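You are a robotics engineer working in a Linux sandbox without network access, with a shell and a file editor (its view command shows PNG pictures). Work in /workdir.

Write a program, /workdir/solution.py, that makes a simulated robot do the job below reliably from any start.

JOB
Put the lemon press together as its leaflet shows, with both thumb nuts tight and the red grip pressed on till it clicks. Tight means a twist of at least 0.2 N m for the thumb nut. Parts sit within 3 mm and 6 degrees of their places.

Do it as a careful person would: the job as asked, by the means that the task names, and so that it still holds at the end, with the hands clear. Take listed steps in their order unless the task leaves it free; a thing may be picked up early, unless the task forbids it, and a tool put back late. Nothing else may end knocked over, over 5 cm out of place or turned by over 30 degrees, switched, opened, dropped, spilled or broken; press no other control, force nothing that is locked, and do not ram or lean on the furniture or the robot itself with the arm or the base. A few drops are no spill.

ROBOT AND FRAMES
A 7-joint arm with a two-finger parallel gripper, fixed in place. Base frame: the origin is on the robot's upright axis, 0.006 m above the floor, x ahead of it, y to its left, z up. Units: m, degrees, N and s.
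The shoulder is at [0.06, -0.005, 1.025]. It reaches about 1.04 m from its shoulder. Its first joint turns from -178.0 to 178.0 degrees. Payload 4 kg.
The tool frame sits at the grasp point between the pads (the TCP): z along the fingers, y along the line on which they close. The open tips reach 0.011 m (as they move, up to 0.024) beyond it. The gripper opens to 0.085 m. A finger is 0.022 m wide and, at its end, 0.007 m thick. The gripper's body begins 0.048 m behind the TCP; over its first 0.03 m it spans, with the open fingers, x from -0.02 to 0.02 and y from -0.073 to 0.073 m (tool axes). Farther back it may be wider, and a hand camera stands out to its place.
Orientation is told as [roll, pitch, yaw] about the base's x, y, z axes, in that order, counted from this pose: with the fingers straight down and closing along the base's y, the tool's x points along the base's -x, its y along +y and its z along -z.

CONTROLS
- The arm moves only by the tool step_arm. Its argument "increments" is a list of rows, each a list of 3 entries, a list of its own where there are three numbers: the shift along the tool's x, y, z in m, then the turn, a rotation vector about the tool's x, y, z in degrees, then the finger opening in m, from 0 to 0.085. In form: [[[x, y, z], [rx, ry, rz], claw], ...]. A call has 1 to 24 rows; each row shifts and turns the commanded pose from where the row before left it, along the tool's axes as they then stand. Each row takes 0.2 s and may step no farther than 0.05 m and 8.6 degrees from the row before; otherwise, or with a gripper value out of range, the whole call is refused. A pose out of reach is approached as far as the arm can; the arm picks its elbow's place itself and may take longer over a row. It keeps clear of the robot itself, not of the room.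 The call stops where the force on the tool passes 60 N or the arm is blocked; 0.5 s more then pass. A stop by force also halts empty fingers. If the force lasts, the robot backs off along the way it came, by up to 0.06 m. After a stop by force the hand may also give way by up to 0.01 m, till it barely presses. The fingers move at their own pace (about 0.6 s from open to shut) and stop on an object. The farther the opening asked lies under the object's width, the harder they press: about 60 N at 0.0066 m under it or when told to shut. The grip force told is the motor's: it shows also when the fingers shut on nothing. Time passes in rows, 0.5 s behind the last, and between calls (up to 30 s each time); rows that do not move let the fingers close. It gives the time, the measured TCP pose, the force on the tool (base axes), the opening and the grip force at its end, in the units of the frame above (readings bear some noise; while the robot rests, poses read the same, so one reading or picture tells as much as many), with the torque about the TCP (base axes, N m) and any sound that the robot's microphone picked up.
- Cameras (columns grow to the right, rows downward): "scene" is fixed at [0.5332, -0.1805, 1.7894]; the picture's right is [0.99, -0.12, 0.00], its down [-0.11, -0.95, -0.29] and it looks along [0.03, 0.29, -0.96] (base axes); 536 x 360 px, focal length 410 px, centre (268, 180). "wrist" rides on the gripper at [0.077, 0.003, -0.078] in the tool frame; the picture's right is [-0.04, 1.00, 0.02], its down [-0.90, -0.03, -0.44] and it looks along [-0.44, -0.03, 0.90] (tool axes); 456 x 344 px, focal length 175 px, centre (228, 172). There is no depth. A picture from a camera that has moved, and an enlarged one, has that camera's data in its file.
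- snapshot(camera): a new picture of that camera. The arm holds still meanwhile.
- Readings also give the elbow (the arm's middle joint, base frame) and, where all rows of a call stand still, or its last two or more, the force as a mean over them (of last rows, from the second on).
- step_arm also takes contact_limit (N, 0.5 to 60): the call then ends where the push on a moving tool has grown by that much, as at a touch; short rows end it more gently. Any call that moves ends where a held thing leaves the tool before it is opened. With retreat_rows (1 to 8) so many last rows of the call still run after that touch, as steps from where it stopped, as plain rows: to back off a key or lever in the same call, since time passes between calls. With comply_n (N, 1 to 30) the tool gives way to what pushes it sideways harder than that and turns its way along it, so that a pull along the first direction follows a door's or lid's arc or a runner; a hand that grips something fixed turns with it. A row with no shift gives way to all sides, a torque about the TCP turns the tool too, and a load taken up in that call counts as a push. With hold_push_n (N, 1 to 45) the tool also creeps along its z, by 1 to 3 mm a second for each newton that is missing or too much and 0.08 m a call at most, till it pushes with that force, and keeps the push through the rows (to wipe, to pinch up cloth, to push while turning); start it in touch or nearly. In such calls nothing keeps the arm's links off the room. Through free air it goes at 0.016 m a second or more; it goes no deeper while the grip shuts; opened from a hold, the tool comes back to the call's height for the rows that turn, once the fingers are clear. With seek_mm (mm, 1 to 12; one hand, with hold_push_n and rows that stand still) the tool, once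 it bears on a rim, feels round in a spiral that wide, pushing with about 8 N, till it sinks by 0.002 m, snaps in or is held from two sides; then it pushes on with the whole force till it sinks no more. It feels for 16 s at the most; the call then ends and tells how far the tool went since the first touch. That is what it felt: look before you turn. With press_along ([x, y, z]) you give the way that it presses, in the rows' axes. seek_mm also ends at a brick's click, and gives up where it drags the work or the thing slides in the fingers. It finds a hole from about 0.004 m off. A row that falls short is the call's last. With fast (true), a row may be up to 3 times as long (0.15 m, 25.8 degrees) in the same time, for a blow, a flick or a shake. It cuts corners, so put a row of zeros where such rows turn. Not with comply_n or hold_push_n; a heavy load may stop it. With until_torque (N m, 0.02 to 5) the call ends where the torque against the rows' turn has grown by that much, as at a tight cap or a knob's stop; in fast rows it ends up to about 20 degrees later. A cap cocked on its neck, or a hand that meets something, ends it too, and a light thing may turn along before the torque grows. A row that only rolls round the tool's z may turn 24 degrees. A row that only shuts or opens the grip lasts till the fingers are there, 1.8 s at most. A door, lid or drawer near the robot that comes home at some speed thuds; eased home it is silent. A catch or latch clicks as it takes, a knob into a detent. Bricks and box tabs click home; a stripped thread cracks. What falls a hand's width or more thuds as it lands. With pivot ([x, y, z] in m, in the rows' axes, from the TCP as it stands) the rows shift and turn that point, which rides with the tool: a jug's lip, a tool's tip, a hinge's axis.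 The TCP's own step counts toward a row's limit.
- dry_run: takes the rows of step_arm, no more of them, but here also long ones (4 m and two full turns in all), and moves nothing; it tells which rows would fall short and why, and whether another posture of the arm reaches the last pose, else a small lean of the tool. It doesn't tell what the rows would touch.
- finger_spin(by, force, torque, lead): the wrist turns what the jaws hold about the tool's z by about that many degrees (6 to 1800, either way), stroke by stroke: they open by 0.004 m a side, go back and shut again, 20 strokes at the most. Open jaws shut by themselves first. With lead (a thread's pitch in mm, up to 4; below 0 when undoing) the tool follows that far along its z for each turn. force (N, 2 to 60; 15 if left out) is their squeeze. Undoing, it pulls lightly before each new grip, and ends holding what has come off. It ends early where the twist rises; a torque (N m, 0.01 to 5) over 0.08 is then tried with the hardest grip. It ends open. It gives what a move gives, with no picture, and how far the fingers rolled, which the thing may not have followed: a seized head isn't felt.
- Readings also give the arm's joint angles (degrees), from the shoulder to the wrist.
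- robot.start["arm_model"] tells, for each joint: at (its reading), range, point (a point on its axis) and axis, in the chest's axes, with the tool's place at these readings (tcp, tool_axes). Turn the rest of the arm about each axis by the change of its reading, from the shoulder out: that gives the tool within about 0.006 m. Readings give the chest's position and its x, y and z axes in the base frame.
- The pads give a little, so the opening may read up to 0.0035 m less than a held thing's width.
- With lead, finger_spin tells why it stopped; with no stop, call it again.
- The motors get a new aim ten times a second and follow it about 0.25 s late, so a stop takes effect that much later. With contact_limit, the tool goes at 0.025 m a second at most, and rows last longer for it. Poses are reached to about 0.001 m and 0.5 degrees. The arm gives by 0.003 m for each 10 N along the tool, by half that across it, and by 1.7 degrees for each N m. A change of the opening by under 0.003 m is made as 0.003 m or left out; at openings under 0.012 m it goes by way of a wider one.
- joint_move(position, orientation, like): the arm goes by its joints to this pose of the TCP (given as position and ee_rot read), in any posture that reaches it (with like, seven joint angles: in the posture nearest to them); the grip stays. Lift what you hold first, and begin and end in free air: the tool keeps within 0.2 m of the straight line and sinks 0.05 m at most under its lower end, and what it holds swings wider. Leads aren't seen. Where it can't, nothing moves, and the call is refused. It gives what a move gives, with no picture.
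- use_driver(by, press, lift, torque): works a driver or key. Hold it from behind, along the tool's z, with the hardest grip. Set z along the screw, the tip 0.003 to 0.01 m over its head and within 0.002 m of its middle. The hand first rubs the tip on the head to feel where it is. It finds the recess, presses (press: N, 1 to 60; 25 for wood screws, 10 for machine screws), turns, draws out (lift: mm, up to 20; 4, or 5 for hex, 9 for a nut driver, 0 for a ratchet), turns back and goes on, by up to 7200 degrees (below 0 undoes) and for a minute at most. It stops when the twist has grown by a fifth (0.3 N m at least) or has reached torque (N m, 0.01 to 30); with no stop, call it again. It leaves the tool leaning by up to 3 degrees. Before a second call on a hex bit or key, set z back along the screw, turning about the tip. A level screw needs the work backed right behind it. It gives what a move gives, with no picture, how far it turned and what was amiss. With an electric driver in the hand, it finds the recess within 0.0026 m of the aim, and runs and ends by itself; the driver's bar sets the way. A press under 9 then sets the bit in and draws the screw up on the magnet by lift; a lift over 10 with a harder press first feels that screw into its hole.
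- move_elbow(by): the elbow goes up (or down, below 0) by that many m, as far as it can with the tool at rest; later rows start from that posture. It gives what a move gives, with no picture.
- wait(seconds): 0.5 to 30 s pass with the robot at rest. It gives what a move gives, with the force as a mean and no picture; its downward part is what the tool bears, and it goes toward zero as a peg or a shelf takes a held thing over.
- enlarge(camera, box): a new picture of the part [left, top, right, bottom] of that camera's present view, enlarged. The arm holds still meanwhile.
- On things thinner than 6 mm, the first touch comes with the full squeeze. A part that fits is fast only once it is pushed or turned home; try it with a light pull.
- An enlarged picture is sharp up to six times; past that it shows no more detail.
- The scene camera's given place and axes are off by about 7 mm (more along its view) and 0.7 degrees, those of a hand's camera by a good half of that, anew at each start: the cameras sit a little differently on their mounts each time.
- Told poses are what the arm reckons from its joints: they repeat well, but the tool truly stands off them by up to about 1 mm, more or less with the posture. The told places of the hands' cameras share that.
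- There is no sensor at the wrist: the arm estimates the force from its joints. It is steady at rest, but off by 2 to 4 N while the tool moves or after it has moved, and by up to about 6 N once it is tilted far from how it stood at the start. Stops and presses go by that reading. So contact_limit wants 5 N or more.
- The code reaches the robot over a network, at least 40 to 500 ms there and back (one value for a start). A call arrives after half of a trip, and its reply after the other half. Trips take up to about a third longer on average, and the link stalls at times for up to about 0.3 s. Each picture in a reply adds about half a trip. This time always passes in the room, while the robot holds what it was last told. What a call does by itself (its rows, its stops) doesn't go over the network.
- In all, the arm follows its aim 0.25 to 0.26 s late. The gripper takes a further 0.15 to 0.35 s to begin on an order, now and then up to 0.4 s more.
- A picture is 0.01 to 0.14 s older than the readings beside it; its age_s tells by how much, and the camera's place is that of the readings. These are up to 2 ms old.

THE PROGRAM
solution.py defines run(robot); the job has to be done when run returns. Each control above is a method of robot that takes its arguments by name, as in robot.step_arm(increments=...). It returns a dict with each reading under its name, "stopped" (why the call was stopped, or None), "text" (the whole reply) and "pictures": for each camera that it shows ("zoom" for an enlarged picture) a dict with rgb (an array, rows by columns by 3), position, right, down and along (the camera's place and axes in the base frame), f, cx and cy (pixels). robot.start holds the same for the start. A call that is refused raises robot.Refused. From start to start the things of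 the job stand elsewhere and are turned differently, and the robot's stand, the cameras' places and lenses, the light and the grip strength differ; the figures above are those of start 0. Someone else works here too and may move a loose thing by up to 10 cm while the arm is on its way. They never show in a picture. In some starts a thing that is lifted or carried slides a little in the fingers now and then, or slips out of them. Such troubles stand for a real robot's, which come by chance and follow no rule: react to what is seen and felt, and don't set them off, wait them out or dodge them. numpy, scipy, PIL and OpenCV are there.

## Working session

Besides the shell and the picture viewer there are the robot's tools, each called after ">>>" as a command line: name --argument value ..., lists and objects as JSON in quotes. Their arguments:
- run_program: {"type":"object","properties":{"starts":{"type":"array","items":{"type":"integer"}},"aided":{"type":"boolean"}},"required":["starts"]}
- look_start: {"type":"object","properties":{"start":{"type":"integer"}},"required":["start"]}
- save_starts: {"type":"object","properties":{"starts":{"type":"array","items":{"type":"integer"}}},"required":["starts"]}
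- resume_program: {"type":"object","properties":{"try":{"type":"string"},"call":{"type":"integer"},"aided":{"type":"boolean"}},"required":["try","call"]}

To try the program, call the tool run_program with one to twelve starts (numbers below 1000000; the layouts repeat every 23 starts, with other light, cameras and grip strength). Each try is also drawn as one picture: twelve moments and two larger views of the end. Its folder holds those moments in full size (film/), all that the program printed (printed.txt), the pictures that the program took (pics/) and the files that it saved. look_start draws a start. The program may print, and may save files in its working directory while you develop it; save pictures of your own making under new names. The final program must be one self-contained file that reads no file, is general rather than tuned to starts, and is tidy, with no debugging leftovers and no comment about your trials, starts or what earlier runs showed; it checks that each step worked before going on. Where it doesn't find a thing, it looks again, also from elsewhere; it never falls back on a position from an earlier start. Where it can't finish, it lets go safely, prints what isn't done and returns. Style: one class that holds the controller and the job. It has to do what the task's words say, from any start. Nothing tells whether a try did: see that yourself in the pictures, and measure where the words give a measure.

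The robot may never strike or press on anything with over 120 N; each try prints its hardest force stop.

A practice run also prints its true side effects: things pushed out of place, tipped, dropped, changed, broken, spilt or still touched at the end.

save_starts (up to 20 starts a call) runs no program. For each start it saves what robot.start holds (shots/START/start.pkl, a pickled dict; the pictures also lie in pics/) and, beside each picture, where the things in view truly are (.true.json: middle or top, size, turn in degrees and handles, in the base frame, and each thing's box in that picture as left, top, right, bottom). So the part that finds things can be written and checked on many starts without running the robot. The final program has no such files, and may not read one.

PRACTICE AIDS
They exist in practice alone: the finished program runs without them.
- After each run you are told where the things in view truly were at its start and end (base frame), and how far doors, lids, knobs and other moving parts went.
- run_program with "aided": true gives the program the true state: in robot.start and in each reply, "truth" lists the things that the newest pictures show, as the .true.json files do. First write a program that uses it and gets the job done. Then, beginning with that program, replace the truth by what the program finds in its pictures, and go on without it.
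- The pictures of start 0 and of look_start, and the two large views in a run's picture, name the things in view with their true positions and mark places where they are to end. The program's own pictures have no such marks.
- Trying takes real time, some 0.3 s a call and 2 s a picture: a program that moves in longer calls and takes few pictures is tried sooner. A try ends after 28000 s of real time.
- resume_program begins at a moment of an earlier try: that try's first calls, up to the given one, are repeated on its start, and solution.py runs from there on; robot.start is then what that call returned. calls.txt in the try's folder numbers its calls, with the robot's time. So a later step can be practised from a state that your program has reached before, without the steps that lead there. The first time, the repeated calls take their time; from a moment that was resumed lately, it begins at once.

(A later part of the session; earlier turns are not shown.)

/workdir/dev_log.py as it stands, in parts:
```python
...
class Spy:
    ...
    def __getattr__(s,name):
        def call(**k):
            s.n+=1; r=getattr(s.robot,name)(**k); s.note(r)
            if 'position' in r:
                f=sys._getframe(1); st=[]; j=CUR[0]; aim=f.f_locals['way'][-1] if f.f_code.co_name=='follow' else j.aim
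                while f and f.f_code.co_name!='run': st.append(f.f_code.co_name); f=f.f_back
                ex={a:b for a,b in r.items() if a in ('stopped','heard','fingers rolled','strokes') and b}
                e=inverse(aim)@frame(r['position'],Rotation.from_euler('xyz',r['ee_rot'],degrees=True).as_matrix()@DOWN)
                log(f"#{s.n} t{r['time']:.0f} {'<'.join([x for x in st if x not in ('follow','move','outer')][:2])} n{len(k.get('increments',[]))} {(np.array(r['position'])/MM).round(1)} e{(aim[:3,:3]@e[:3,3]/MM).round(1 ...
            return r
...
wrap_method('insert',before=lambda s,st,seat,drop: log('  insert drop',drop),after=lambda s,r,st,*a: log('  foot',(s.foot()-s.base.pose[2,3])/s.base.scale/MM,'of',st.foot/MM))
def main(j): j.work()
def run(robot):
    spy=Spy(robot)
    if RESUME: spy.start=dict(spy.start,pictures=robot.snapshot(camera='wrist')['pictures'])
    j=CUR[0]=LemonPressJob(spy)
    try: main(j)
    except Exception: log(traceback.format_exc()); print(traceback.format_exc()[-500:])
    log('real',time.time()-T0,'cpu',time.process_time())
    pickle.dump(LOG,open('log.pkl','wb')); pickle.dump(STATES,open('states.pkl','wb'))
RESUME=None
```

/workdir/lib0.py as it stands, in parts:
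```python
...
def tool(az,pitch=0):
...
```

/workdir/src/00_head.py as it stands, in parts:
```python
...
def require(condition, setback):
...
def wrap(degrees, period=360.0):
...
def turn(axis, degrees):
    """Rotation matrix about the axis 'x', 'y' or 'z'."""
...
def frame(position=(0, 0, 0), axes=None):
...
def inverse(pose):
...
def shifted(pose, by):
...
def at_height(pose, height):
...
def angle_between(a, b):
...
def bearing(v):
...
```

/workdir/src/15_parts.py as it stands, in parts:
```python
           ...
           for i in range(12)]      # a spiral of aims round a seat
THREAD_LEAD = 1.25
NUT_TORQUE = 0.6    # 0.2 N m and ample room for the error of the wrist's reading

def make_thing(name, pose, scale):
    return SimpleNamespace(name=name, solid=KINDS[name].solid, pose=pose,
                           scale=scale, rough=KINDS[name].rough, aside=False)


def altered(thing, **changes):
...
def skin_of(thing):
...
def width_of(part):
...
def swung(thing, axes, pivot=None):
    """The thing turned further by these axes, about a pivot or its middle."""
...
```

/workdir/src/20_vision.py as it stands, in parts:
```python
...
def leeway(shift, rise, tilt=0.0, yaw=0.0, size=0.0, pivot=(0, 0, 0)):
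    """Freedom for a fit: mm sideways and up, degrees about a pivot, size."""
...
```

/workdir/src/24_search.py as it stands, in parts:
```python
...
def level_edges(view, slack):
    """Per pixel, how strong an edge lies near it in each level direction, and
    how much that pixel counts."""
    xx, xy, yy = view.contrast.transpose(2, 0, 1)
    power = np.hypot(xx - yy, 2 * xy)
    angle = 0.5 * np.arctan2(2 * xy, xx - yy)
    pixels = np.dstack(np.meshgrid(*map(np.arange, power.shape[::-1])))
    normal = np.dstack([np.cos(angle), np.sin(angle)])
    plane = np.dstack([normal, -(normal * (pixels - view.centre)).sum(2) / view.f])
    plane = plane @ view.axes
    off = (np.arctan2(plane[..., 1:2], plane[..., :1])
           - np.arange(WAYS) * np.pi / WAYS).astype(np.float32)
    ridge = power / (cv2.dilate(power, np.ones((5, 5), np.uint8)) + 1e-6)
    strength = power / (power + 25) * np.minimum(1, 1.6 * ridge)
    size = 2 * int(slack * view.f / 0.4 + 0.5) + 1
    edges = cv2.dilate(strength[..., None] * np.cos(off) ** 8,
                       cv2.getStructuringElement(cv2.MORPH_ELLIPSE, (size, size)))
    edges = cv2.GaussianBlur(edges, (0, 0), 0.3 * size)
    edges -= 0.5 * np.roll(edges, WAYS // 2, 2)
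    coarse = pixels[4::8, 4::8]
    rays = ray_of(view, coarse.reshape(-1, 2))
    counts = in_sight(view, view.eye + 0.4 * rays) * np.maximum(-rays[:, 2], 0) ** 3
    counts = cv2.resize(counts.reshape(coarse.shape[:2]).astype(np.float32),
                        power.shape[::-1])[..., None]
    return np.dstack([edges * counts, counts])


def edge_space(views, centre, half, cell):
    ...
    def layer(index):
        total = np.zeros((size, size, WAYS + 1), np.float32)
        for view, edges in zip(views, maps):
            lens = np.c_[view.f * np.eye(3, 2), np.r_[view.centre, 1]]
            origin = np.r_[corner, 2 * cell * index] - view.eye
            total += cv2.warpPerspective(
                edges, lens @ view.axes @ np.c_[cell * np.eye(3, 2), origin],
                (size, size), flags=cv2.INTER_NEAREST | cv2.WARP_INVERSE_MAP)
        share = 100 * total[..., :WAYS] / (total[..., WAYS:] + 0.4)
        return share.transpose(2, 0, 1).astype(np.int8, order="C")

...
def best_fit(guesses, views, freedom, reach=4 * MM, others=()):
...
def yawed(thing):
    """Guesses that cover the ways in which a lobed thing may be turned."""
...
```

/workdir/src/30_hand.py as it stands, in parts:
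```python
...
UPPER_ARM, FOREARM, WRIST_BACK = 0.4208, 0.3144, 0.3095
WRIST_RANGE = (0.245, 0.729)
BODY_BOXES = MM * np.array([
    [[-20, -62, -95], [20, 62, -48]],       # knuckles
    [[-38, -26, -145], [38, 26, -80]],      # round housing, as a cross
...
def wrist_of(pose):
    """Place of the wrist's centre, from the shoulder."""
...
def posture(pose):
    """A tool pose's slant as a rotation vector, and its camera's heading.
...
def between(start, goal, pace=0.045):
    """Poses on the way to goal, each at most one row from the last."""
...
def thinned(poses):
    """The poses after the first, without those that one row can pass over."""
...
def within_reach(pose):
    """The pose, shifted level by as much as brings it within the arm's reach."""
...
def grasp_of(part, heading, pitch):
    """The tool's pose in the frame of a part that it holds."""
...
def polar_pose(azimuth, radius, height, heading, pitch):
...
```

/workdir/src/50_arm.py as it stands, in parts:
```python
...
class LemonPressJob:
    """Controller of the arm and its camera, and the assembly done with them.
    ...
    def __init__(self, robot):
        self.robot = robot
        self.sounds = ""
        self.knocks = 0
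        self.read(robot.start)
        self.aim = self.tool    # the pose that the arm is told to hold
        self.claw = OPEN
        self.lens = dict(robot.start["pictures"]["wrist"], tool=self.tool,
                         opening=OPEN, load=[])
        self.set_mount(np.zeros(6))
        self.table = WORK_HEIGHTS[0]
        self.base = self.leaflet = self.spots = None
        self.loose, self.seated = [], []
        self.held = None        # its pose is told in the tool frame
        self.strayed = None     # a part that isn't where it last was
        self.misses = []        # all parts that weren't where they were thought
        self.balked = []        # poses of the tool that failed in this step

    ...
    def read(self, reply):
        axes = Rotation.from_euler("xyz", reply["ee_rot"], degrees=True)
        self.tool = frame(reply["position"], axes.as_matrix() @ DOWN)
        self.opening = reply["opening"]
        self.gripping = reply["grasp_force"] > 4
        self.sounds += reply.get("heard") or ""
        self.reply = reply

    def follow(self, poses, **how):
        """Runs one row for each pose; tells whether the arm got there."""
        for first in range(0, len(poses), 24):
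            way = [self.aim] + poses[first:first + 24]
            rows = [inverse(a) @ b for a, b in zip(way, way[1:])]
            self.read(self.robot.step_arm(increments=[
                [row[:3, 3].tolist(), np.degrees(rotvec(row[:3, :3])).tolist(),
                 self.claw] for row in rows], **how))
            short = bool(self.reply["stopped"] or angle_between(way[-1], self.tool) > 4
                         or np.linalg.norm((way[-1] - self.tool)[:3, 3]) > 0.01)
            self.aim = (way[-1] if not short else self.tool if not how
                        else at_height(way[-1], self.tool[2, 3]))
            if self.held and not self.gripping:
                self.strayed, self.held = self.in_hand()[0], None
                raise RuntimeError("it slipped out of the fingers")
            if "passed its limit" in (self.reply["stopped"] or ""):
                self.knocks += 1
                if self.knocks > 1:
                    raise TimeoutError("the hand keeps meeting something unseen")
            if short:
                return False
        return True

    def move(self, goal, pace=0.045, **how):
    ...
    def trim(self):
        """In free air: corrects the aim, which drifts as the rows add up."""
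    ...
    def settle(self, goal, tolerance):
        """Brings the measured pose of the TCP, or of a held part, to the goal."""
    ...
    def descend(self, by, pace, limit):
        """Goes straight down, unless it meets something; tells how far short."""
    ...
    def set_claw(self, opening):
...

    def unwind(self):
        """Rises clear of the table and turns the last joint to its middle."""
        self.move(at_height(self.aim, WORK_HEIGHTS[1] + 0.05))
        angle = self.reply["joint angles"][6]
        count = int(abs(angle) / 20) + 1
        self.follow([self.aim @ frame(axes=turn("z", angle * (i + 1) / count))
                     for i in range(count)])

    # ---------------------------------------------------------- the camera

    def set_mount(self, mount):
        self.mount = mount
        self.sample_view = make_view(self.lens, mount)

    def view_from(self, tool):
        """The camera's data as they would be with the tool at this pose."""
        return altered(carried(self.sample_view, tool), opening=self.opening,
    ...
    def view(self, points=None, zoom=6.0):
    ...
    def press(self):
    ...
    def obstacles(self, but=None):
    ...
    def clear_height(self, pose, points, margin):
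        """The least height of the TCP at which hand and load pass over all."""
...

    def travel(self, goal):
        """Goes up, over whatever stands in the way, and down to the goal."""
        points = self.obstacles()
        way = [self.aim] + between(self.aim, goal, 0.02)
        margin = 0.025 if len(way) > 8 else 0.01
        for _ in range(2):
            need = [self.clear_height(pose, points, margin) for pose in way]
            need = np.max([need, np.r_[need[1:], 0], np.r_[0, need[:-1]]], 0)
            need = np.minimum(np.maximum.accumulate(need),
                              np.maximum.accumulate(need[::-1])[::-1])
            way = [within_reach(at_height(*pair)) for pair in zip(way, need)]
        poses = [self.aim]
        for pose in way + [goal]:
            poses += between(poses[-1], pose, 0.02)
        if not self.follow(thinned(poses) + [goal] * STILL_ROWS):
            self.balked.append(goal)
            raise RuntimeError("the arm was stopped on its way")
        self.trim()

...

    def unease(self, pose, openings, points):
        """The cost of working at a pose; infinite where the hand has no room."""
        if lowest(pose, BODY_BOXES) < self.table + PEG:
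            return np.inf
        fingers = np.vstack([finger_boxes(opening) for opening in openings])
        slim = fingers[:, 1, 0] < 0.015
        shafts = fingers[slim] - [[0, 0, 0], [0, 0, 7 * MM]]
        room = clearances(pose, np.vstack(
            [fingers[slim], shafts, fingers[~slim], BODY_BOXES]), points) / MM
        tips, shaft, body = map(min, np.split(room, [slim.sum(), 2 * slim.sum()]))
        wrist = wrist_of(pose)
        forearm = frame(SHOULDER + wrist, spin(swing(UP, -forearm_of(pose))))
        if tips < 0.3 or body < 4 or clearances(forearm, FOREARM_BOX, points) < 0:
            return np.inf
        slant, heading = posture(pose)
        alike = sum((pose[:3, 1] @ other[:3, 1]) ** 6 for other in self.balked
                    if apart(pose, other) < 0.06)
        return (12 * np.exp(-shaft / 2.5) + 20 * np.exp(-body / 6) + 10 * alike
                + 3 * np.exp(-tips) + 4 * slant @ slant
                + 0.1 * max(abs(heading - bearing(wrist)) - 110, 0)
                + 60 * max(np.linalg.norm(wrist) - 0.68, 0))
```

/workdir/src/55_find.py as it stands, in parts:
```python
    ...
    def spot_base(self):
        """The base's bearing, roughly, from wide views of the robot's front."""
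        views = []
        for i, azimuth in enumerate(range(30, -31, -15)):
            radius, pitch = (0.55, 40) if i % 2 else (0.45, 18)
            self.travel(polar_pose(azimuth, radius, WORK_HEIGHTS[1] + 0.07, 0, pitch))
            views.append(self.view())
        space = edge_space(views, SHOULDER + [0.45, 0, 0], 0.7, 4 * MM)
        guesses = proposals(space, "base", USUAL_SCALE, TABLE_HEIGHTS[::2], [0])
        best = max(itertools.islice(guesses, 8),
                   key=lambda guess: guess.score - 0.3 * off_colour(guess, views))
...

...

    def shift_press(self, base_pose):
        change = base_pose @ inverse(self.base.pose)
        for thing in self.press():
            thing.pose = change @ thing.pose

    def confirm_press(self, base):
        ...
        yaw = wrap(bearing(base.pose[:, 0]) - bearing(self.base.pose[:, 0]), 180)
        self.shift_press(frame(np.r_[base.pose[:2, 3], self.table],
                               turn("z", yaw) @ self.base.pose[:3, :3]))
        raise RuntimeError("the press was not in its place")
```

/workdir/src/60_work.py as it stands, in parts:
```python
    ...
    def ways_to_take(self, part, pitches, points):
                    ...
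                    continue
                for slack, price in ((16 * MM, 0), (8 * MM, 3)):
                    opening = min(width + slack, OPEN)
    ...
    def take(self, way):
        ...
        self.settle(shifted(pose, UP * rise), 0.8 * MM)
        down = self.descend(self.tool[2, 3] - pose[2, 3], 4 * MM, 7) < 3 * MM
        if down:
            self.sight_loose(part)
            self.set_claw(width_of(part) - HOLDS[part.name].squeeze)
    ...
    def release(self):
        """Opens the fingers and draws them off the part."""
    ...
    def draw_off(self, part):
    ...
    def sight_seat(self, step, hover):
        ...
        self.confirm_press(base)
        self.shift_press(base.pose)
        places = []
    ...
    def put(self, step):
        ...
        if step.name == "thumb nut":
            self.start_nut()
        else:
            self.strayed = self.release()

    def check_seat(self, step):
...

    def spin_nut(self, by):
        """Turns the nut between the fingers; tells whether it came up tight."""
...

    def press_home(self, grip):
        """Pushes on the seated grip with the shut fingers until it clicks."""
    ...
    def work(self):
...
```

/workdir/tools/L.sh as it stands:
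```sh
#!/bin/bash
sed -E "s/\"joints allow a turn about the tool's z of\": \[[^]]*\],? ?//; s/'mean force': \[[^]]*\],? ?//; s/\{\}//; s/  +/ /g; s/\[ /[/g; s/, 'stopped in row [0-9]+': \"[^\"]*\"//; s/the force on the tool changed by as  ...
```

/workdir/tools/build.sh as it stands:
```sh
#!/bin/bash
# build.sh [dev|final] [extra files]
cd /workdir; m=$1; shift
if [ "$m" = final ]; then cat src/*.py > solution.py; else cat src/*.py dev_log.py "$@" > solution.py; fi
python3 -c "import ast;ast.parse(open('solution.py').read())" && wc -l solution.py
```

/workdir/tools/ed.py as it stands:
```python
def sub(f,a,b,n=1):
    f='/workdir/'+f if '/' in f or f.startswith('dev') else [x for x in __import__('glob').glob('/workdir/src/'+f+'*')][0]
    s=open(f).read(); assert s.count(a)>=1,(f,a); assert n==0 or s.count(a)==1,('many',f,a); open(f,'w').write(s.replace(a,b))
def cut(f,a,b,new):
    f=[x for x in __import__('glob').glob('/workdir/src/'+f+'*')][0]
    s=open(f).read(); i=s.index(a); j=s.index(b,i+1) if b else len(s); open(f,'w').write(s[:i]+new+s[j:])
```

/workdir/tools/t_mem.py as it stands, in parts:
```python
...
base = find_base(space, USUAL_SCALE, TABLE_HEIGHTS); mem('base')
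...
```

View /workdir/pics/m.png

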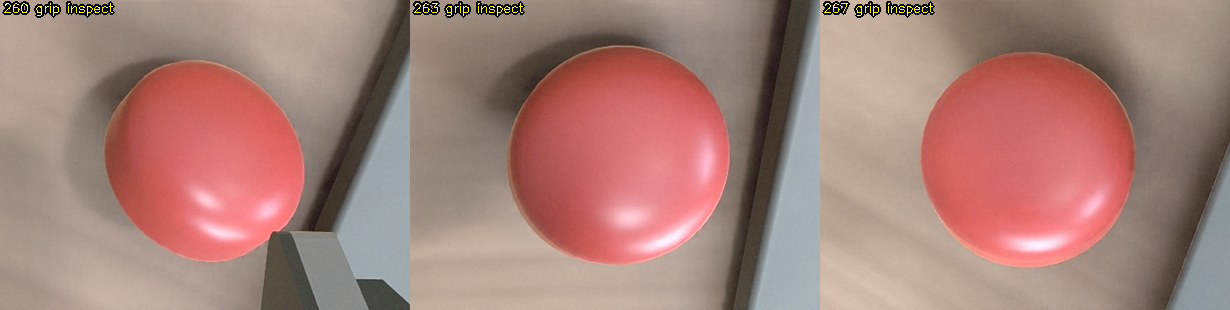

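```bash
cd /workdir && rm -rf /tmp/src_015 && cp -r src /tmp/src_015 && cat > /tmp/e.py <<'EOF'
exec(open('/workdir/tools/ed.py').read())
# A: memory
sub('24','''    return np.dstack([edges * counts, counts])
''','''    return np.round(100 * np.dstack([edges * counts, counts])).astype(np.int8)
''')
sub('24','''    how much that pixel counts."""''','''    how much that pixel counts, both in percent."""''')
sub('24','np.zeros((size, size, WAYS + 1), np.float32)','np.zeros((size, size, WAYS + 1), np.int16)')
sub('24','share = 100 * total[..., :WAYS] / (total[..., WAYS:] + 0.4)','share = total[..., :WAYS] * (np.float32(100) / (total[..., WAYS:] + 40))')
# F/D: gripping
sub('50','''        self.read(robot.start)
        self.aim = self.tool    # the pose that the arm is told to hold
        self.claw = OPEN
''','''        self.claw = OPEN        # the opening that the fingers are told to hold
        self.read(robot.start)
        self.aim = self.tool    # the pose that the arm is told to hold
''')
sub('50','''        self.gripping = reply["grasp_force"] > 4
''','''        self.wrist = reply["joint angles"][6]
        self.stopped = reply.get("stopped") or ""
        self.gripping = "left the tool" not in self.stopped and (
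            reply["grasp_force"] > 4 or self.opening > self.claw + 2.5 * MM)
''')
sub('50','''bool(self.reply["stopped"] or angle_between''','''bool(self.stopped or angle_between''')
sub('50','''"passed its limit" in (self.reply["stopped"] or "")''','''"passed its limit" in self.stopped''')
# B: posture
cut('50','    def unwind(self):','    # ---------------------------------------------------------- the camera','''    def roll(self, by, pace=22, lead=0.0, **how):
        """Rolls the tool about its own axis, going along it by lead each turn."""
        angles = np.linspace(0, by, int(abs(by) / pace) + 2)[1:]
        done = self.follow([self.aim @ frame(UP * lead * angle / 360, turn("z", angle))
                            for angle in angles], **how)
        if not done:
            self.aim = self.tool
        return done

    def unwind(self):
        """Rises over all things and brings the joints well within their ranges."""
        self.rise(WORK_HEIGHTS[1] + 0.12)
        if self.tool[2, 3] > WORK_HEIGHTS[1] + 0.1:
            azimuth = bearing(wrist_of(self.tool))
            place = polar_pose(azimuth, 0.48, self.tool[2, 3], 0, 0)[:3, 3]
            with contextlib.suppress(self.robot.Refused):
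                self.read(self.robot.joint_move(
                    position=place.tolist(), orientation=[0, 0, wrap(azimuth + 180)],
                    like=[azimuth, 25, 0, 55, 0, 100, 0]))
                self.aim = self.tool
        self.roll(self.wrist)

''')
cut('50','    def travel(self, goal):','    def unease(','''    def way_to(self, goal):
        """Poses that lead up, over whatever is in the way, and down to the goal."""
        points = self.obstacles()
        way = [self.aim] + between(self.aim, goal, 0.02)
        margin = 0.025 if len(way) > 8 else 0.01
        for _ in range(2):
            need = [self.clear_height(pose, points, margin) for pose in way]
            need = np.max([need, np.r_[need[1:], 0], np.r_[0, need[:-1]]], 0)
            need = np.minimum(np.maximum.accumulate(need),
                              np.maximum.accumulate(need[::-1])[::-1])
            way = [within_reach(at_height(*pair)) for pair in zip(way, need)]
        poses = [self.aim]
        for pose in way + [goal]:
            poses += between(poses[-1], pose, 0.02)
        return thinned(poses) + [goal] * STILL_ROWS

    def travel(self, goal):
        there = self.follow(self.way_to(goal))
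        if not (there or self.stopped):     # a joint has come to its end
            self.unwind()
            there = self.follow(self.way_to(goal))
        if not there:
            self.balked.append(goal)
            raise RuntimeError("the arm was stopped on its way")
        self.trim()

    def rise(self, height=0.0):
        """Goes straight up to a height, and at least to above the press."""
        height = max(self.aim[2, 3], self.table + 0.28, height)
        self.follow([within_reach(pose) for pose in
                     between(self.aim, at_height(self.aim, height), 0.02)])
        self.trim()

''')
sub('55','(0.55, 40) if i % 2 else (0.45, 18)','(0.58, 36) if i % 2 else (0.5, 18)')
# E: boards under the fingers
sub('60','for slack, price in ((16 * MM, 0), (8 * MM, 3)):','for slack, price in ((16 * MM, 2 * len(self.balked)), (8 * MM, 3)):')
sub('60','''        down = self.descend(self.tool[2, 3] - pose[2, 3], 4 * MM, 7) < 3 * MM
        if down:
''','''        short = self.descend(self.tool[2, 3] - pose[2, 3], 4 * MM, 7)
        down = short < 4.5 * MM
        if down:
            if short > 1.5 * MM:    # a finger stands on a board
                self.move(shifted(self.aim, UP * 1.5 * MM))
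''')
# C: nuts
cut('60','    def spin_nut(self, by):','    def press_home(','''    def turn_nut(self, by, pace, torque):
        """Turns the gripped nut on, as far as the wrist allows; tells whether
        the twist grew by the torque."""
        self.roll(np.clip(self.wrist + WRIST_SWING, 1, by), pace, THREAD_LEAD,
                  until_torque=torque)
        return "torque" in self.stopped

    def start_nut(self):
        """Turns the held nut onto the first thread of its rod."""
        self.turn_nut(180, 8, NUT_TIGHT)

    def over_nut(self, nut):
        return frame(nut.pose[:3, 3]) @ grasp_of(nut, posture(self.aim)[1], 0)

    def sight_nut(self, nut):
        """Measures a nut on its rod; tells how far the press has turned along."""
        bar, = (thing for thing in self.seated if thing.name == "crossbar")
        views = [self.view(np.vstack([skin_of(nut), bar.pose[:3, 3]]))]
        pivot = nut.pose[:3, 3]
        found = best_fit([swung(bar, turn("z", -angle), pivot)
                          for angle in range(0, 25, 4)], views,
                         leeway(1, 0, 0, 2), others=self.seated[-3:])
        turned = 0
        if found.support > SEEN:
            turned = angle_between(found.pose, bar.pose)
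            self.shift_press(bar, found.pose)
        found = best_fit(yawed(nut), views, leeway(1, 2, 0, 8), 5 * MM)
        if found.support < SEEN:
            self.set_claw(width_of(nut) + NUT_SLACK)
            self.strayed = self.seated.pop()
            raise RuntimeError("it does not show on its rod")
        nut.pose = found.pose
        return turned

    def regrip(self, nut):
        """Takes a nut by the same flats with the wrist rolled back."""
        self.set_claw(width_of(nut) + NUT_SLACK)
        self.roll(-4 - max(WRIST_SWING - self.wrist, 0) // 60 * 60)
        self.roll(4)    # the joint's own friction now acts as in the turn
        self.sight_nut(nut)
        self.settle(self.over_nut(nut), 0.7 * MM)
        self.set_claw(width_of(nut) - HOLDS[nut.name].squeeze)

    def screw_down(self, nut, seat):
        """Runs a started nut down its rod, the last turn in small portions. It
        is tight when, gripped afresh, it holds against the wrist or takes the
        whole press along."""
        self.claw = width_of(nut) + NUT_SLACK
        self.travel(shifted(self.over_nut(nut), UP * 0.025))
        require(self.descend(0.025, 4 * MM, 7) < 3 * MM,
                "the fingers did not get round it")
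        firm, dragged = False, 0
        for count in range(MOST_PORTIONS):
            if firm or not count or self.wrist + WRIST_SWING < PORTION:
                self.regrip(nut)
            free = nut.pose[2, 3] - seat[2, 3] - 1.3 * MM
            held = (self.turn_nut(14, 2, NUT_TIGHT) if firm else self.turn_nut(
                max(360 * free / THREAD_LEAD, PORTION), 7, NUT_SEATED))
            along = self.sight_nut(nut) > 2.5
            if firm and (held or along) and free < 1.5 * MM:
                self.set_claw(width_of(nut) + NUT_SLACK)
                self.draw_off(nut)
                return
            firm, dragged = held or along, dragged + along
            if dragged > 3:
                break
        self.set_claw(width_of(nut) + NUT_SLACK)
        raise TimeoutError("a thumb nut does not come down tight")

''')
sub('55','''    def shift_press(self, base_pose):
        change = base_pose @ inverse(self.base.pose)
''','''    def shift_press(self, part, pose):
        """Moves the press so that one of its parts comes to this pose."""
        change = pose @ inverse(part.pose)
''')
sub('55','''        self.shift_press(frame(np.r_[base.pose[:2, 3], self.table],
                               turn("z", yaw) @ self.base.pose[:3, :3]))''','''        self.shift_press(self.base, frame(np.r_[base.pose[:2, 3], self.table],
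                                          turn("z", yaw) @ self.base.pose[:3, :3]))''')
sub('60','self.shift_press(base.pose)','self.shift_press(self.base, base.pose)')
cut('15','THREAD_LEAD = 1.25','\n\ndef make_thing','''THREAD_LEAD = 1.25 * MM
NUT_SEATED = 0.25   # N m of twist that tell that a nut has met the crossbar
NUT_TIGHT = 0.45    # 0.2 N m and room for the error of the wrist's reading
NUT_SLACK = 12 * MM
PORTION, MOST_PORTIONS = 20, 90     # a nut's last degrees are turned in portions
''')
sub('30','''WRIST_RANGE = (0.245, 0.729)
''','''WRIST_RANGE = (0.245, 0.729)
WRIST_SWING = 125   # degrees of the last joint, either way, that a stroke uses
''')
# dev
sub('dev_log.py','''g{r['grasp_force']:.0f}",ex or '')''','''g{r['grasp_force']:.0f}",*(['T',r['torque'][2],'w',r['joint angles'][6]] if 'roll' in st else [np.round(r['joint angles']).astype(int)] if st[1] in ('travel','unwind') or name=='joint_move' else []),ex or '')''')
sub('dev_log.py','''if a in ('stopped','heard','fingers rolled','strokes') and b}''','''if (a in ('stopped','heard') or 'reach' in a) and b}''')
sub('dev_log.py','''    if RESUME: spy.start=dict(spy.start,pictures=robot.snapshot(camera='wrist')['pictures'])
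    j=CUR[0]=LemonPressJob(spy)
    try: main(j)
''','''    resumed=robot.start.get('time',1)>0
    if resumed: spy.start=dict(robot.wait(seconds=.5),pictures=robot.snapshot(camera='wrist')['pictures'])
    j=CUR[0]=LemonPressJob(spy)
    try: resume(j) if resumed and RESUME else main(j)
''')
sub('dev_log.py','''def main(j): j.work()
''','''def main(j): j.work()
def resume(j):
    ss=[(pickle.load(open(f'/workdir/runs/{r}/states.pkl','rb'))[n],n) for r,n in RESUME]
    s,j.robot.n=min(ss,key=lambda s:np.abs(s[0]['aim']-j.tool).sum()); T=lambda k:[make_thing(*t) for t in s[k]]
    j.robot.n+=2
    j.aim,j.claw,j.table,j.spots=s['aim'],s['claw'],s['table'],s['spots']; j.lens=dict(s['lens'],rgb=j.lens['rgb']); j.set_mount(s['mount'])
    j.base,*j.seated=T('press'); j.loose=T('loose'); j.strayed=(T('strayed') or [None])[0]
    if s['held']: j.held=altered(T('held')[0],aside=s['aside'],tilts=(0,))
    if s['leaflet']: j.leaflet=SimpleNamespace(pose=s['leaflet'][0],solid=SimpleNamespace(skin=s['leaflet'][1]),scale=3)
    j.survey=lambda:None; inner=j.carry_out
    j.carry_out=lambda st: inner(st) if STEPS.index(st)>=s['step'] else None
    j.work()
''')
EOF
python3 /tmp/e.py && python3 tools/t_mem.py 015_28 | tail -4; python3 - <<'EOF'
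import pickle
for r in ('015_start32','015_start7','015_start0','015_start25'):
    S=pickle.load(open(f'/workdir/runs/{r}/states.pkl','rb')); print(r,[(n,s['step'],bool(s['held']),len(s['press'])-1) for n,s in S.items() if s['step']==11][:5])
EOF
```

```text
base 254 MB peak 254 now 13.3 s
stock 379 MB peak 379 now 24.9 s
[('ring bridge', np.float64(0.53)), ('crossbar', np.float64(0.46)), ('pip strainer', np.float64(0.57)), ('domed plunger', np.float64(0.38)), ('steel beaker', np.float64(0.48)), ('palm grip', np.float64(0.78)), ('reamer cone', np.float64(0.58)), ('guide bush', np.float64(0.46)), ('thumb nut', np.float64(0.44)), ('thumb nut', np.float64(0.43)), ('short sleeve', np.float64(0.34)), ('long sleeve', np.float64(0.26)), ('long sleeve', np.float64(0.22)), ('short sleeve', np.float64(0.28))]
spots 389 MB peak 389 now 25.2 s
015_start32 [(517, 11, False, 11), (530, 11, True, 11), (546, 11, False, 11), (550, 11, False, 12), (566, 11, False, 11)]
015_start7 [(482, 11, False, 11), (495, 11, True, 11), (514, 11, False, 11), (580, 11, False, 11), (593, 11, True, 11)]
015_start0 [(501, 11, False, 11), (514, 11, True, 11), (540, 11, False, 11), (544, 11, False, 12), (582, 11, False, 11)]
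015_start25 [(462, 11, False, 11), (472, 11, False, 11), (497, 11, True, 11), (514, 11, False, 11), (518, 11, False, 12)]
```

```bash
cd /workdir && cat > /tmp/e.py <<'EOF'
exec(open('/workdir/tools/ed.py').read())
sub('60','''            self.start_nut()
        else:
            self.strayed = self.release()
''','''            self.turn_nut(180, 8, NUT_TIGHT)    # onto the first thread
        self.strayed = self.release()
''')
cut('60','    def start_nut(self):','    def over_nut(','')
sub('60','others=self.seated[-3:]','others=[nut]')
sub('dev_log.py','''    j.base,*j.seated=''','''    if np.abs(j.aim-j.tool).max()>.005: j.aim=j.tool
    j.base,*j.seated=''')
EOF
python3 /tmp/e.py; echo "RESUME=[('015_start7',495)]" > /tmp/r.py; tools/build.sh dev /tmp/r.py
```

```text
2138 solution.py
```

>>> resume_program --try "015_start7" --call 512 --aided true

```text
start 7: the program ran to its end; ended at 1142 s after 213 calls; force stops 0; side effects: none; picture: runs/020_start7/film.png
truly, at the start (base frame, m): lemon press base middle [0.487, -0.158, 0.833], turned -48.0 degrees; steel beaker middle [0.419, -0.466, 0.781], turned -26.0 degrees; short sleeve middle [0.469, 0.018, 0.784], turned 90.0 degrees; short sleeve middle [0.294, 0.027, 0.773], turned -32.0 degrees; ring bridge middle [0.406, 0.087, 0.767], turned -162.0 degrees; pip strainer middle [0.379, -0.568, 0.768], turned 12.0 degrees; reamer cone middle [0.558, -0.498, 0.775], turned 159.0 degrees; domed plunger middle [0.646, -0.557, 0.813], turned 16.0 degrees; long sleeve middle [0.387, 0.001, 0.794], turned 145.0 degrees; long sleeve middle [0.532, -0.006, 0.794], turned -52.0 degrees; crossbar middle [0.403, 0.164, 0.768], turned -178.0 degrees; guide bush middle [0.649, -0.456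, 0.767], turned 146.0 degrees; thumb nut middle [0.598, 0.064, 0.763], turned 131.0 degrees; thumb nut middle [0.595, 0.127, 0.763], turned -177.0 degrees; palm grip middle [0.452, -0.565, 0.771], turned -10.0 degrees; peg board middle [0.462, 0.079, 0.758], turned -88.0 degrees
truly, at the end (base frame, m): lemon press base middle [0.486, -0.162, 0.833], turned -51.0 degrees; steel beaker middle [0.487, -0.162, 0.786], turned -47.0 degrees; short sleeve middle [0.447, -0.114, 0.789], turned -17.0 degrees; short sleeve middle [0.525, -0.211, 0.789], turned 95.0 degrees; ring bridge middle [0.486, -0.162, 0.821], turned 129.0 degrees; pip strainer middle [0.485, -0.163, 0.83], turned 19.0 degrees; domed plunger middle [0.486, -0.164, 0.883], turned 21.0 degrees; long sleeve middle [0.447, -0.114, 0.862], turned 123.0 degrees; long sleeve middle [0.525, -0.211, 0.862], turned -59.0 degrees; crossbar middle [0.486, -0.163, 0.905], turned 129.0 degrees; guide bush middle [0.486, -0.163, 0.909], turned 175.0 degrees; thumb nut middle [0.508, 0.143, 0.763], turned 150.0 degrees; thumb nut middle [0.526, -0.211, 0.919], turned 87.0 degrees; palm grip middle [0.452, -0.565, 0.771], turned -10.0 degrees; peg board middle [0.462, 0.079, 0.758], turned -88.0 degrees
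thumb nut: the arm was stopped on its way
thumb nut: the arm was stopped on its way
thumb nut: the arm was stopped on its way
thumb nut: the arm was stopped on its way
thumb nut: the arm was stopped on its way
thumb nut: the arm was stopped on its way
thumb nut: the arm was stopped on its way
thumb nut: the arm was stopped on its way
thumb nut: the arm was stopped on its way
thumb nut: the arm was stopped on its way
thumb nut: the arm was stopped on its way
thumb nut: the arm was stopped on its way
thumb nut: the arm was stopped on its way
thumb nut: the arm was stopped on its way
thumb nut: the arm was stopped on its way
thumb nut: the arm was stopped on its way
thumb nut: the arm was stopped on its way
Stopped, as the thumb nut could not be fitted. Not done: thumb nut, palm grip
```

```bash
cd /workdir && bash tools/L.sh runs/020_start7 | sed -E 's/stopped in row ([0-9]+): the torque grew[^"'"'"']*/TQ\1/; s/ lean 0//; s/ weak.*ev [0-9]+//; s/ tilt 0//; s/sight_nut.best_fit//' | sed -n '/foot/,$p' | grep -v "set_claw\|settle\|roll<regrip n1 " | cut -c1-150 | head -96
```

```text
 foot 186.329 of 178.0
#512 t701 roll<turn_nut n12 [525.8 -209.8 944.2] e[0.4 -0. 0. ] 0.2 F[0 0 -2] o25.5 g32 T 0.1 w -113.8 
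#514 t704 draw_off<release n3 [525.5 -209.3 968.5] e[0.1 0.5 0.9] 0.2 F[-2 2 0] o31.6 g0 
#515 t705 travel<check_seat n5 [495.1 -176.2 975.6] e[0.2 0.5 0.1] 0.2 F[-2 1 -1] o31.6 g0 [-25 26 -3 86 1 69 -116] 
#517 t708 travel<check_seat n6 [555.9 -242.2 969.4] e[-0. 0.6 0.2] 0.2 F[-2 1 0] o31.6 g0 [-29 37 -4 68 1 76 -112] 
 check_seat.measure thumb nut p8 d=[-0. 0. 6.6] r=[0. -0. -1.8] sup 0.66 vs truth [0.8 0.2 -0.2]
 check_seat.measure thumb nut p8 d=[0.9 0.1 -0.8] r=[-0.5 -1.6 -1.8] lean 1 sup 0.66 vs truth [0.8 0.2 -0.2]
#519 t710 travel<screw_down n4 [526.1 -209.9 968.5] e[0.3 -0.1 -0.4] 0.2 F[0 2 1] o38.8 g0 [-26 31 -4 79 2 70 -114] 
#520 t712 descend<screw_down n7 [525.7 -209.6 943.4] e[-0.2 0.2 -0.3] 0.2 F[-1 1 2] o38.8 g0 
#522 t716 roll<regrip n9 [525.7 -210.4 944. ] e[-0.2 -0.6 0.3] 0.4 F[-2 2 1] o38.8 g0 T 0.17 w 29.7 
  crossbar p9 d=[-4.2 -3.4 0. ] r=[0. -0. 4.4] lean 2 sup 0.58 vs truth [-0.4 0.6 -1.1]
  thumb nut p9 d=[0.1 0.8 -0.1] r=[0. -0. -0.2] sup 0.79 vs truth [0.5 0.5 -0.3]
#527 t728 roll<turn_nut n22 [525.2 -209.3 943.1] e[-0.3 0.2 -0.1] 0.1 F[0 1 0] o25.5 g33 T 0.14 w -107.4 
  crossbar p10 d=[-3.3 -3. 0. ] r=[0. -0. 4.1] lean 2 sup 0.65 vs truth [0.7 0.3 -1.1]
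  thumb nut p10 d=[-0.4 -0.5 0. ] r=[-0. -0. 26.5] sup 0.71 vs truth [0.3 -0.2 -0.2]
#530 t734 roll<regrip n9 [524.3 -210. 943.7] e[-1.2 -0.5 0.5] 0.3 F[-2 1 1] o38.8 g0 T 0.18 w 55.5 
  crossbar p11 d=[-3.6 -2.8 0. ] r=[0. -0. 3.8] lean 2 sup 0.52 vs truth [0.6 0.1 -1.1]
  thumb nut p11 d=[0.1 0.5 -0.6] r=[0. -0. 1.2] sup 0.73 vs truth [0.2 0.1 -0.8]
#536 t746 roll<turn_nut n24 [525. -209.4 943.1] e[-0.2 0.5 0.5] 0.2 F[-1 3 0] o25.5 g33 T 0.05 w -93.6 
#537 t747 roll<turn_nut n2 [525.1 -209.4 943. ] e[-0.1 0.5 0.4] 0.3 F[-2 1 0] o25.5 g33 T 0.11 w -105.8 
  crossbar p12 d=[-3.3 -2.6 0. ] r=[0. -0. 4.1] lean 2 sup 0.65 vs truth [0.7 0.2 -1.1]
  thumb nut p12 d=[-0.1 -0.5 0. ] r=[0. -0. 3.4] sup 0.73 vs truth [0.3 -0.3 0.2]
#540 t752 roll<regrip n9 [524.7 -210.7 942.9] e[-0.5 -0.8 0.3] 0.2 F[-2 2 1] o38.8 g0 T 0.16 w 57.7 
  crossbar p13 d=[-3.5 -2.8 0. ] r=[0. -0. 3.8] lean 2 sup 0.54 vs truth [0.7 0. -1.1]
  thumb nut p13 d=[0.1 0.5 -0.6] r=[0. -0. 0.7] sup 0.76 vs truth [0.2 -0.1 -0.4]
#546 t765 roll<turn_nut n24 [525.4 -209.6 942.9] e[0.2 0.5 0.9] 0.3 F[0 5 0] o25.5 g33 T 0.07 w -93.7 
#547 t766 roll<turn_nut n2 [525.4 -209.9 942.8] e[0.2 0.2 0.8] 0.3 F[0 2 0] o25.5 g33 T 0.18 w -105.3 
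  crossbar p14 d=[-3.4 -2.9 0. ] r=[0. -0. 4.] lean 2 sup 0.72 vs truth [-0.2 -0.2 -1.1]
  thumb nut p14 d=[-0.1 -0.5 -0.1] r=[-0. -0. 1.4] sup 0.70 vs truth [0.3 0.2 -0.5]
#550 t771 roll<regrip n9 [525.4 -210.4 942.9] e[0.2 -0.3 0.9] 0.3 F[-1 2 2] o38.8 g0 T 0.09 w 58.2 
  crossbar p15 d=[-3.3 -2.8 0. ] r=[-0. 0. 3.9] lean 2 sup 0.54 vs truth [-0. -0.4 -1.1]
  thumb nut p15 d=[0.1 0.5 -0.4] r=[0. 0. 0.3] sup 0.71 vs truth [0.5 0.4 -0.9]
#555 t784 roll<turn_nut n24 [525.4 -210.5 942.5] e[-0.1 0.1 0.9] 0.3 F[-2 2 -2] o25.5 g33 T 0.04 w -94.9 
#556 t785 roll<turn_nut n2 [525.4 -210.5 942.5] e[-0.1 0.1 1. ] 0.2 F[-1 1 -3] o25.5 g33 T 0.06 w -106.5 
  crossbar p16 d=[-3.3 -2.2 0. ] r=[0. -0. 4.2] lean 2 sup 0.72 vs truth [0.1 0. -1.1]
  thumb nut p16 d=[-0.1 -0.5 -0.1] r=[-0. 0. 0.3] sup 0.71 vs truth [0.6 0.5 -0. ]
#559 t791 roll<regrip n9 [525.1 -211. 943.4] e[-0.4 -0.4 1.9] 0.3 F[-1 2 1] o38.8 g0 T 0.06 w 58.2 
  crossbar p17 d=[-3.4 -2.9 0. ] r=[0. -0. 3.8] lean 2 sup 0.53 vs truth [0.1 -0.2 -1.1]
  thumb nut p17 d=[0.1 0.5 -0.5] r=[0. 0. 0.4] sup 0.71 vs truth [0.6 0.5 -0.5]
#564 t801 roll<turn_nut n24 [525.5 -210.2 942.8] e[-0.1 0.3 1.9] 0.2 F[-5 2 0] o25.5 g33 T 0.0 w -95.9 
#565 t802 roll<turn_nut n2 [525.5 -210.2 942.7] e[-0.1 0.3 1.8] 0.1 F[1 2 1] o25.5 g33 T 0.05 w -107.4 
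  crossbar p18 d=[-3.4 -2.4 0. ] r=[0. -0. 4.2] lean 2 sup 0.72 vs truth [0.2 1. -1.1]
  thumb nut p18 d=[-0.1 -0.4 -0.1] r=[-0. -0. -0.1] sup 0.73 vs truth [0.7 0.5 -0.6]
#568 t808 roll<regrip n9 [525.4 -210.5 943.2] e[-0.2 -0. 2.3] 0.3 F[-3 0 -1] o38.8 g0 T 0.06 w 57.8 
  crossbar p19 d=[-3.4 -2.9 0. ] r=[-0. 0. 3.8] lean 2 sup 0.53 vs truth [0.3 0.7 -1.1]
  thumb nut p19 d=[0.1 0.5 -0.4] r=[0. -0. 0.2] sup 0.69 vs truth [0.8 0.6 -1.1]
#573 t819 roll<turn_nut n24 [525.3 -210.7 942.9] e[-0.5 -0.3 2.5] 0.1 F[1 1 -1] o25.5 g33 T 0.16 w -96.0 
#574 t820 roll<turn_nut n2 [525.3 -210.7 942.9] e[-0.5 -0.3 2.6] 0.1 F[-2 1 0] o25.5 g33 T 0.11 w -108.3 
  crossbar p20 d=[-3.4 -2.5 0. ] r=[0. 0. 4.1] lean 2 sup 0.76 vs truth [0.3 0.9 -1.1]
  thumb nut p20 d=[-0.1 -0.5 -0.2] r=[-0. 0. 0.5] lean 1 sup 0.70 vs truth [0.8 0.3 -0.2]
#577 t827 roll<regrip n9 [525.7 -210.9 944. ] e[-0.1 -0.5 3.7] 0.3 F[-2 1 0] o38.8 g0 T 0.09 w 58.1 
  crossbar p21 d=[-3.8 -2.9 0. ] r=[0. -0. 3.9] lean 2 sup 0.53 vs truth [-0. 0.6 -1.1]
  thumb nut p21 d=[0. 0.6 -0.4] r=[0. 0. 0.3] lean 1 sup 0.68 vs truth [0.4 0.6 -0.6]
#582 t837 roll<turn_nut n24 [525.5 -210.3 943.1] e[0.1 0.1 3.2] 0.1 F[-2 2 0] o25.5 g32 T -0.04 w -96.8 
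#583 t838 roll<turn_nut n2 [525.6 -210.4 943.1] e[0.2 0. 3.3] 0.3 F[0 2 -2] o25.5 g33 T 0.13 w -108.6 
  crossbar p22 d=[-3. -2.4 0. ] r=[0. 0. 4.3] lean 3 sup 0.70 vs truth [0.4 0.9 -1.1]
  thumb nut p22 d=[-0.1 -0.6 -0.1] r=[-0. 0. -0.] lean 2 sup 0.68 vs truth [1. 0.4 0.2]
#586 t844 roll<regrip n9 [525.7 -210.2 942.6] e[0.3 0.2 2.8] 0.2 F[-1 1 0] o38.8 g0 T 0.12 w 58.2 
  crossbar p23 d=[-3.6 -3. 0. ] r=[-0. -0. 3.8] lean 3 sup 0.54 vs truth [0.3 0.5 -1.1]
  thumb nut p23 d=[0.1 0.5 -0.4] r=[-0. 0. 0.2] lean 4 sup 0.64 vs truth [0.8 0.4 -0.2]
#591 t855 roll<turn_nut n24 [525.5 -210.3 942.9] e[-0.3 0.3 3.6] 0.2 F[-4 0 1] o25.5 g33 T 0.05 w -97.4 
#592 t856 roll<turn_nut n2 [525.6 -210.3 942.8] e[-0.2 0.3 3.6] 0.3 F[-1 3 1] o25.5 g34 T -0.02 w -109.2 
  crossbar p24 d=[-3.2 -2.3 0. ] r=[0. -0. 4.3] lean 4 sup 0.64 vs truth [0.5 0.8 -1.1]
  thumb nut p24 d=[-0.2 -0.4 0.1] r=[0. -0. 0.2] lean 6 sup 0.68 vs truth [1.2 0.4 -0.2]
#595 t862 roll<regrip n9 [525.2 -210.7 943.4] e[-0.6 -0.1 4.2] 0.2 F[-2 1 1] o38.8 g0 T 0.12 w 58.1 
  crossbar p25 d=[-3.7 -3.1 0. ] r=[-0. -0. 3.8] lean 7 sup 0.55 vs truth [0.3 0.4 -1.1]
  thumb nut p25 d=[-0.2 0.8 -0.6] r=[0. -0. 0.1] lean 11 sup 0.65 vs truth [0.8 0.2 -1. ]
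#600 t868 roll<turn_nut n8 [525.5 -211.1 943.7] e[-0.3 -0.3 4.6] 0.3 F[-1 2 -1] o25.5 g33 T 0.08 w 41.2 
  crossbar p26 d=[-3.6 -2.7 0. ] r=[-0. -0. 4.1] lean 11 sup 0.55 vs truth [0.2 0.4 -1.1]
  thumb nut p26 d=[-0.5 0.6 0.5] r=[-0. -0. -16.5] lean 19 sup 0.45 vs truth [-0.2 -0.3 -1.2]
#603 t871 draw_off<screw_down n3 [526.3 -210.7 960.1] e[0.5 0.1 4.9] 0.2 F[-1 2 2] o38.8 g0 
===== thumb nut cpu 2
 plan thumb nut cost 0.744 pitch 0 open 0.043 aside False.0 r 0.543
#604 t874 travel<inspect n14 [559.5 66.6 866.8] e[0.8 0.1 4.8] 0.2 F[-2 1 -1] o42.8 g0 [-29 67 -85 88 67 86 29] 
#606 t876 travel<inspect n5 [638.7 60.7 862.4] e[0.2 -0.9 0.4] 0.3 F[-1 0 1] o42.8 g0 [-23 71 -83 70 70 90 41] 
 inspect.measure thumb nut p28 d=[-0.7 0.7 1.8] r=[-0. -0. -0.5] sup 0.79 vs truth [-0.2 0.8 -0.3]
 plan thumb nut cost 0.635 pitch 0 open 0.043 aside False.0 r 0.542
#608 t878 travel<take n5 [597.9 64.4 804.8] e[0.1 -0.4 0.2] 0.3 F[-2 2 3] o42.8 g0 [-26 74 -80 83 73 83 32] 
 sight_loose.fit thumb nut p29 d=[-0.2 -0. 0.2] r=[0. 0. 0.] sup 0.79 vs truth [-0.3 0.8 -0. ]
#611 t882 descend<take n6 [598. 64.9 784.7] e[0.3 0.1 0.5] 0.2 F[-1 2 0] o42.8 g0 
 sight_loose.fit thumb nut p30 d=[-0. 0.3 0.1] r=[0. 0. 0.] sup 0.81 vs truth [-0.3 1.1 0. ]
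#614 t885 lift<take n2 [598. 64.8 797.5] e[0.3 0. 1.3] 0.3 F[-1 3 2] o27.5 g55 
#615 t886 lift<take n3 [597.7 65. 825.2] e[0. 0.2 1. ] 0.3 F[-4 1 0] o27.5 g55 
 sight_held.fit thumb nut p31 d=[-0.6 -0.1 -0.2] r=[0. -0. 0.] sup 0.75 vs truth [-0.3 0.7 -0.1]
 sight_held.best_fit thumb nut p31 d=[-0.5 -0.1 -0.3] r=[0.1 -0.1 0.1] sup 0.76 vs truth [-0.3 0.8 0. ]
#617 t892 travel<sight_seat n22 [411. -140.2 955.9] e[0.1 -0.3 -0.8] 0.2 F[-3 3 2] o27.5 g55 [-71 37 -78 105 39 71 -70] 
#618 t895 rise<unwind n11 [411.7 -140.7 1170.8] e[0.7 -0.5 0.8] 0.1 F[-3 1 1] o27.5 g55 
#619 t900 unwind<travel n0 [508.2 -176.9 1170.5] e[96.9 -36.5 0.1] 30.3 F[-2 2 0] o27.5 g54 [-22 25 0 52 0 104 1] 
#620 t900 roll<unwind n1 [508.6 -176. 1170.5] e[0.4 0.9 -0. ] 0.2 F[-2 2 0] o27.5 g55 T 0.13 w 0.1 
#621 t903 travel<sight_seat n9 [411.1 -140.4 957. ] e[0.2 -0.5 0.2] 0.3 F[-3 0 1] o27.5 g55 [-18 15 4 106 -1 58 -29] 
!!!!! thumb nut RuntimeError('the arm was stopped on its way')
#622 t908 travel<sight_seat n21 [491.1 -115.6 956.3] e[0.1 0.5 -0.4] 0.3 F[-3 1 1] o27.5 g55 [-30 25 -21 94 10 63 90] 
#623 t911 rise<unwind n11 [490.5 -116. 1170. ] e[-0.6 -0.4 -0. ] 0.1 F[-1 1 0] o27.5 g55 
#624 t916 unwind<travel n0 [524.7 -125.9 1169.9] e[33.9 -10.1 -0.1] 98.3 F[-1 3 0] o27.5 g55 [-16 25 -2 52 1 103 1] 
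#625 t917 roll<unwind n1 [524.8 -125.6 1170. ] e[0.1 0.3 0.1] 0.4 F[0 2 1] o27.5 g54 T 0.07 w -0.3 
#626 t921 travel<sight_seat n15 [490. -116.2 956.9] e[-0.9 -0.1 0.1] 0.3 F[-2 3 -1] o27.5 g55 [-29 25 -20 94 9 63 90] 
```

```bash
cd /workdir && cat > solution.py <<'EOF'
import numpy as np
from scipy.spatial.transform import Rotation as R
def run(robot):
    def pose():
        p=robot.snapshot(camera='wrist')['pictures']['wrist']; return np.array(p['position']),np.c_[p['right'],p['down'],p['along']]
    r=robot.step_arm(increments=[[[0,0,-.03],[0,0,0],.085]]*2)
    try:
        r=robot.joint_move(position=[.42,-.33,1.17],orientation=[0,0,138],like=[-42,25,0,55,0,100,0]); print(r['joint angles'],r['time'])
    except robot.Refused as e: print(e)
    for row,n in (([[0,0,4e-5],[0,0,0]],3),([[0,0,1.4e-4],[0,0,0]],3),([[0,0,.7e-4],[0,0,0]],3),([[0,0,0],[0,0,.04]],3),([[0,0,0],[0,0,.14]],3),([[0,0,0],[0,0,.014]],8)):
        a=r
        for i in range(n): r=robot.step_arm(increments=[row+[.085]]*24)
        print(row,(np.subtract(r['position'],a['position'])/24/n*1e3).round(3),(np.subtract(r['ee_rot'],a['ee_rot'])/24/n).round(4))
    for row in ([[1e-4,0,1e-4],[0,0,20]],[[0,0,0],[.01,0,-20]],[[0,0,0],[.1,0,20]]):
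        try: robot.step_arm(increments=[row+[.085]]); print('ok')
        except robot.Refused as e: print(str(e)[:100])
EOF
```

```text
(no output)
```

>>> resume_program --try "015_start33" --call 17

```text
start 33: the program ran to its end; ended at 163 s after 28 calls; force stops 0; side effects: none; picture: runs/021_start33/film.png
truly, at the start (base frame, m): lemon press base middle [0.544, -0.207, 0.839], turned -71.0 degrees; steel beaker middle [0.328, -0.524, 0.785], turned 136.0 degrees; short sleeve middle [0.421, 0.047, 0.787], turned -63.0 degrees; short sleeve middle [0.456, 0.018, 0.787], turned 49.0 degrees; ring bridge middle [0.415, 0.142, 0.77], turned -7.0 degrees; pip strainer middle [0.345, -0.634, 0.771], turned 98.0 degrees; reamer cone middle [0.443, -0.582, 0.778], turned 14.0 degrees; domed plunger middle [0.559, -0.513, 0.817], turned -46.0 degrees; long sleeve middle [0.407, 0.001, 0.798], turned -150.0 degrees; long sleeve middle [0.507, 0.019, 0.798], turned -90.0 degrees; crossbar middle [0.435, 0.218, 0.771], turned -14.0 degrees; guide bush middle [0.594, 0.022, 0.768], turned -65.0 degrees; thumb nut middle [0.61, 0.17, 0.766], turned 29.0 degrees; thumb nut middle [0.581, -0.439, 0.767], turned -176.0 degrees; palm grip middle [0.479, -0.438, 0.774], turned -90.0 degrees; draining board middle [0.431, -0.526, 0.753], turned -82.0 degrees
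truly, at the end (base frame, m): lemon press base middle [0.544, -0.207, 0.839], turned -71.0 degrees; steel beaker middle [0.328, -0.524, 0.785], turned 136.0 degrees; short sleeve middle [0.421, 0.047, 0.787], turned -63.0 degrees; short sleeve middle [0.456, 0.018, 0.787], turned 49.0 degrees; ring bridge middle [0.415, 0.142, 0.77], turned -7.0 degrees; pip strainer middle [0.345, -0.634, 0.771], turned 98.0 degrees; reamer cone middle [0.443, -0.582, 0.778], turned 14.0 degrees; domed plunger middle [0.559, -0.513, 0.817], turned -46.0 degrees; long sleeve middle [0.407, 0.001, 0.798], turned -150.0 degrees; long sleeve middle [0.507, 0.019, 0.798], turned -90.0 degrees; crossbar middle [0.435, 0.218, 0.771], turned -14.0 degrees; thumb nut middle [0.581, -0.439, 0.767], turned -176.0 degrees; palm grip middle [0.479, -0.438, 0.774], turned -90.0 degrees; draining board middle [0.431, -0.526, 0.753], turned -82.0 degrees
[-42.2, 25.8, 0.9, 50.3, -0.4, 103.9, 1.1] 32.8
[[0, 0, 4e-05], [0, 0, 0]] [-0.001  0.     0.003] [0. 0. 0.]
[[0, 0, 0.00014], [0, 0, 0]] [-0.003 -0.001 -0.097] [0. 0. 0.]
[[0, 0, 7e-05], [0, 0, 0]] [ 0.    -0.001 -0.11 ] [0. 0. 0.]
[[0, 0, 0], [0, 0, 0.04]] [ 0.    -0.001  0.001] [ 0.      0.     -0.0417]
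[[0, 0, 0], [0, 0, 0.14]] [0.006 0.004 0.   ] [ 0.      0.     -0.1389]
[[0, 0, 0], [0, 0, 0.014]] [ 0.    -0.001  0.   ] [ 0.      0.     -0.0104]
ok
ok
ok
```

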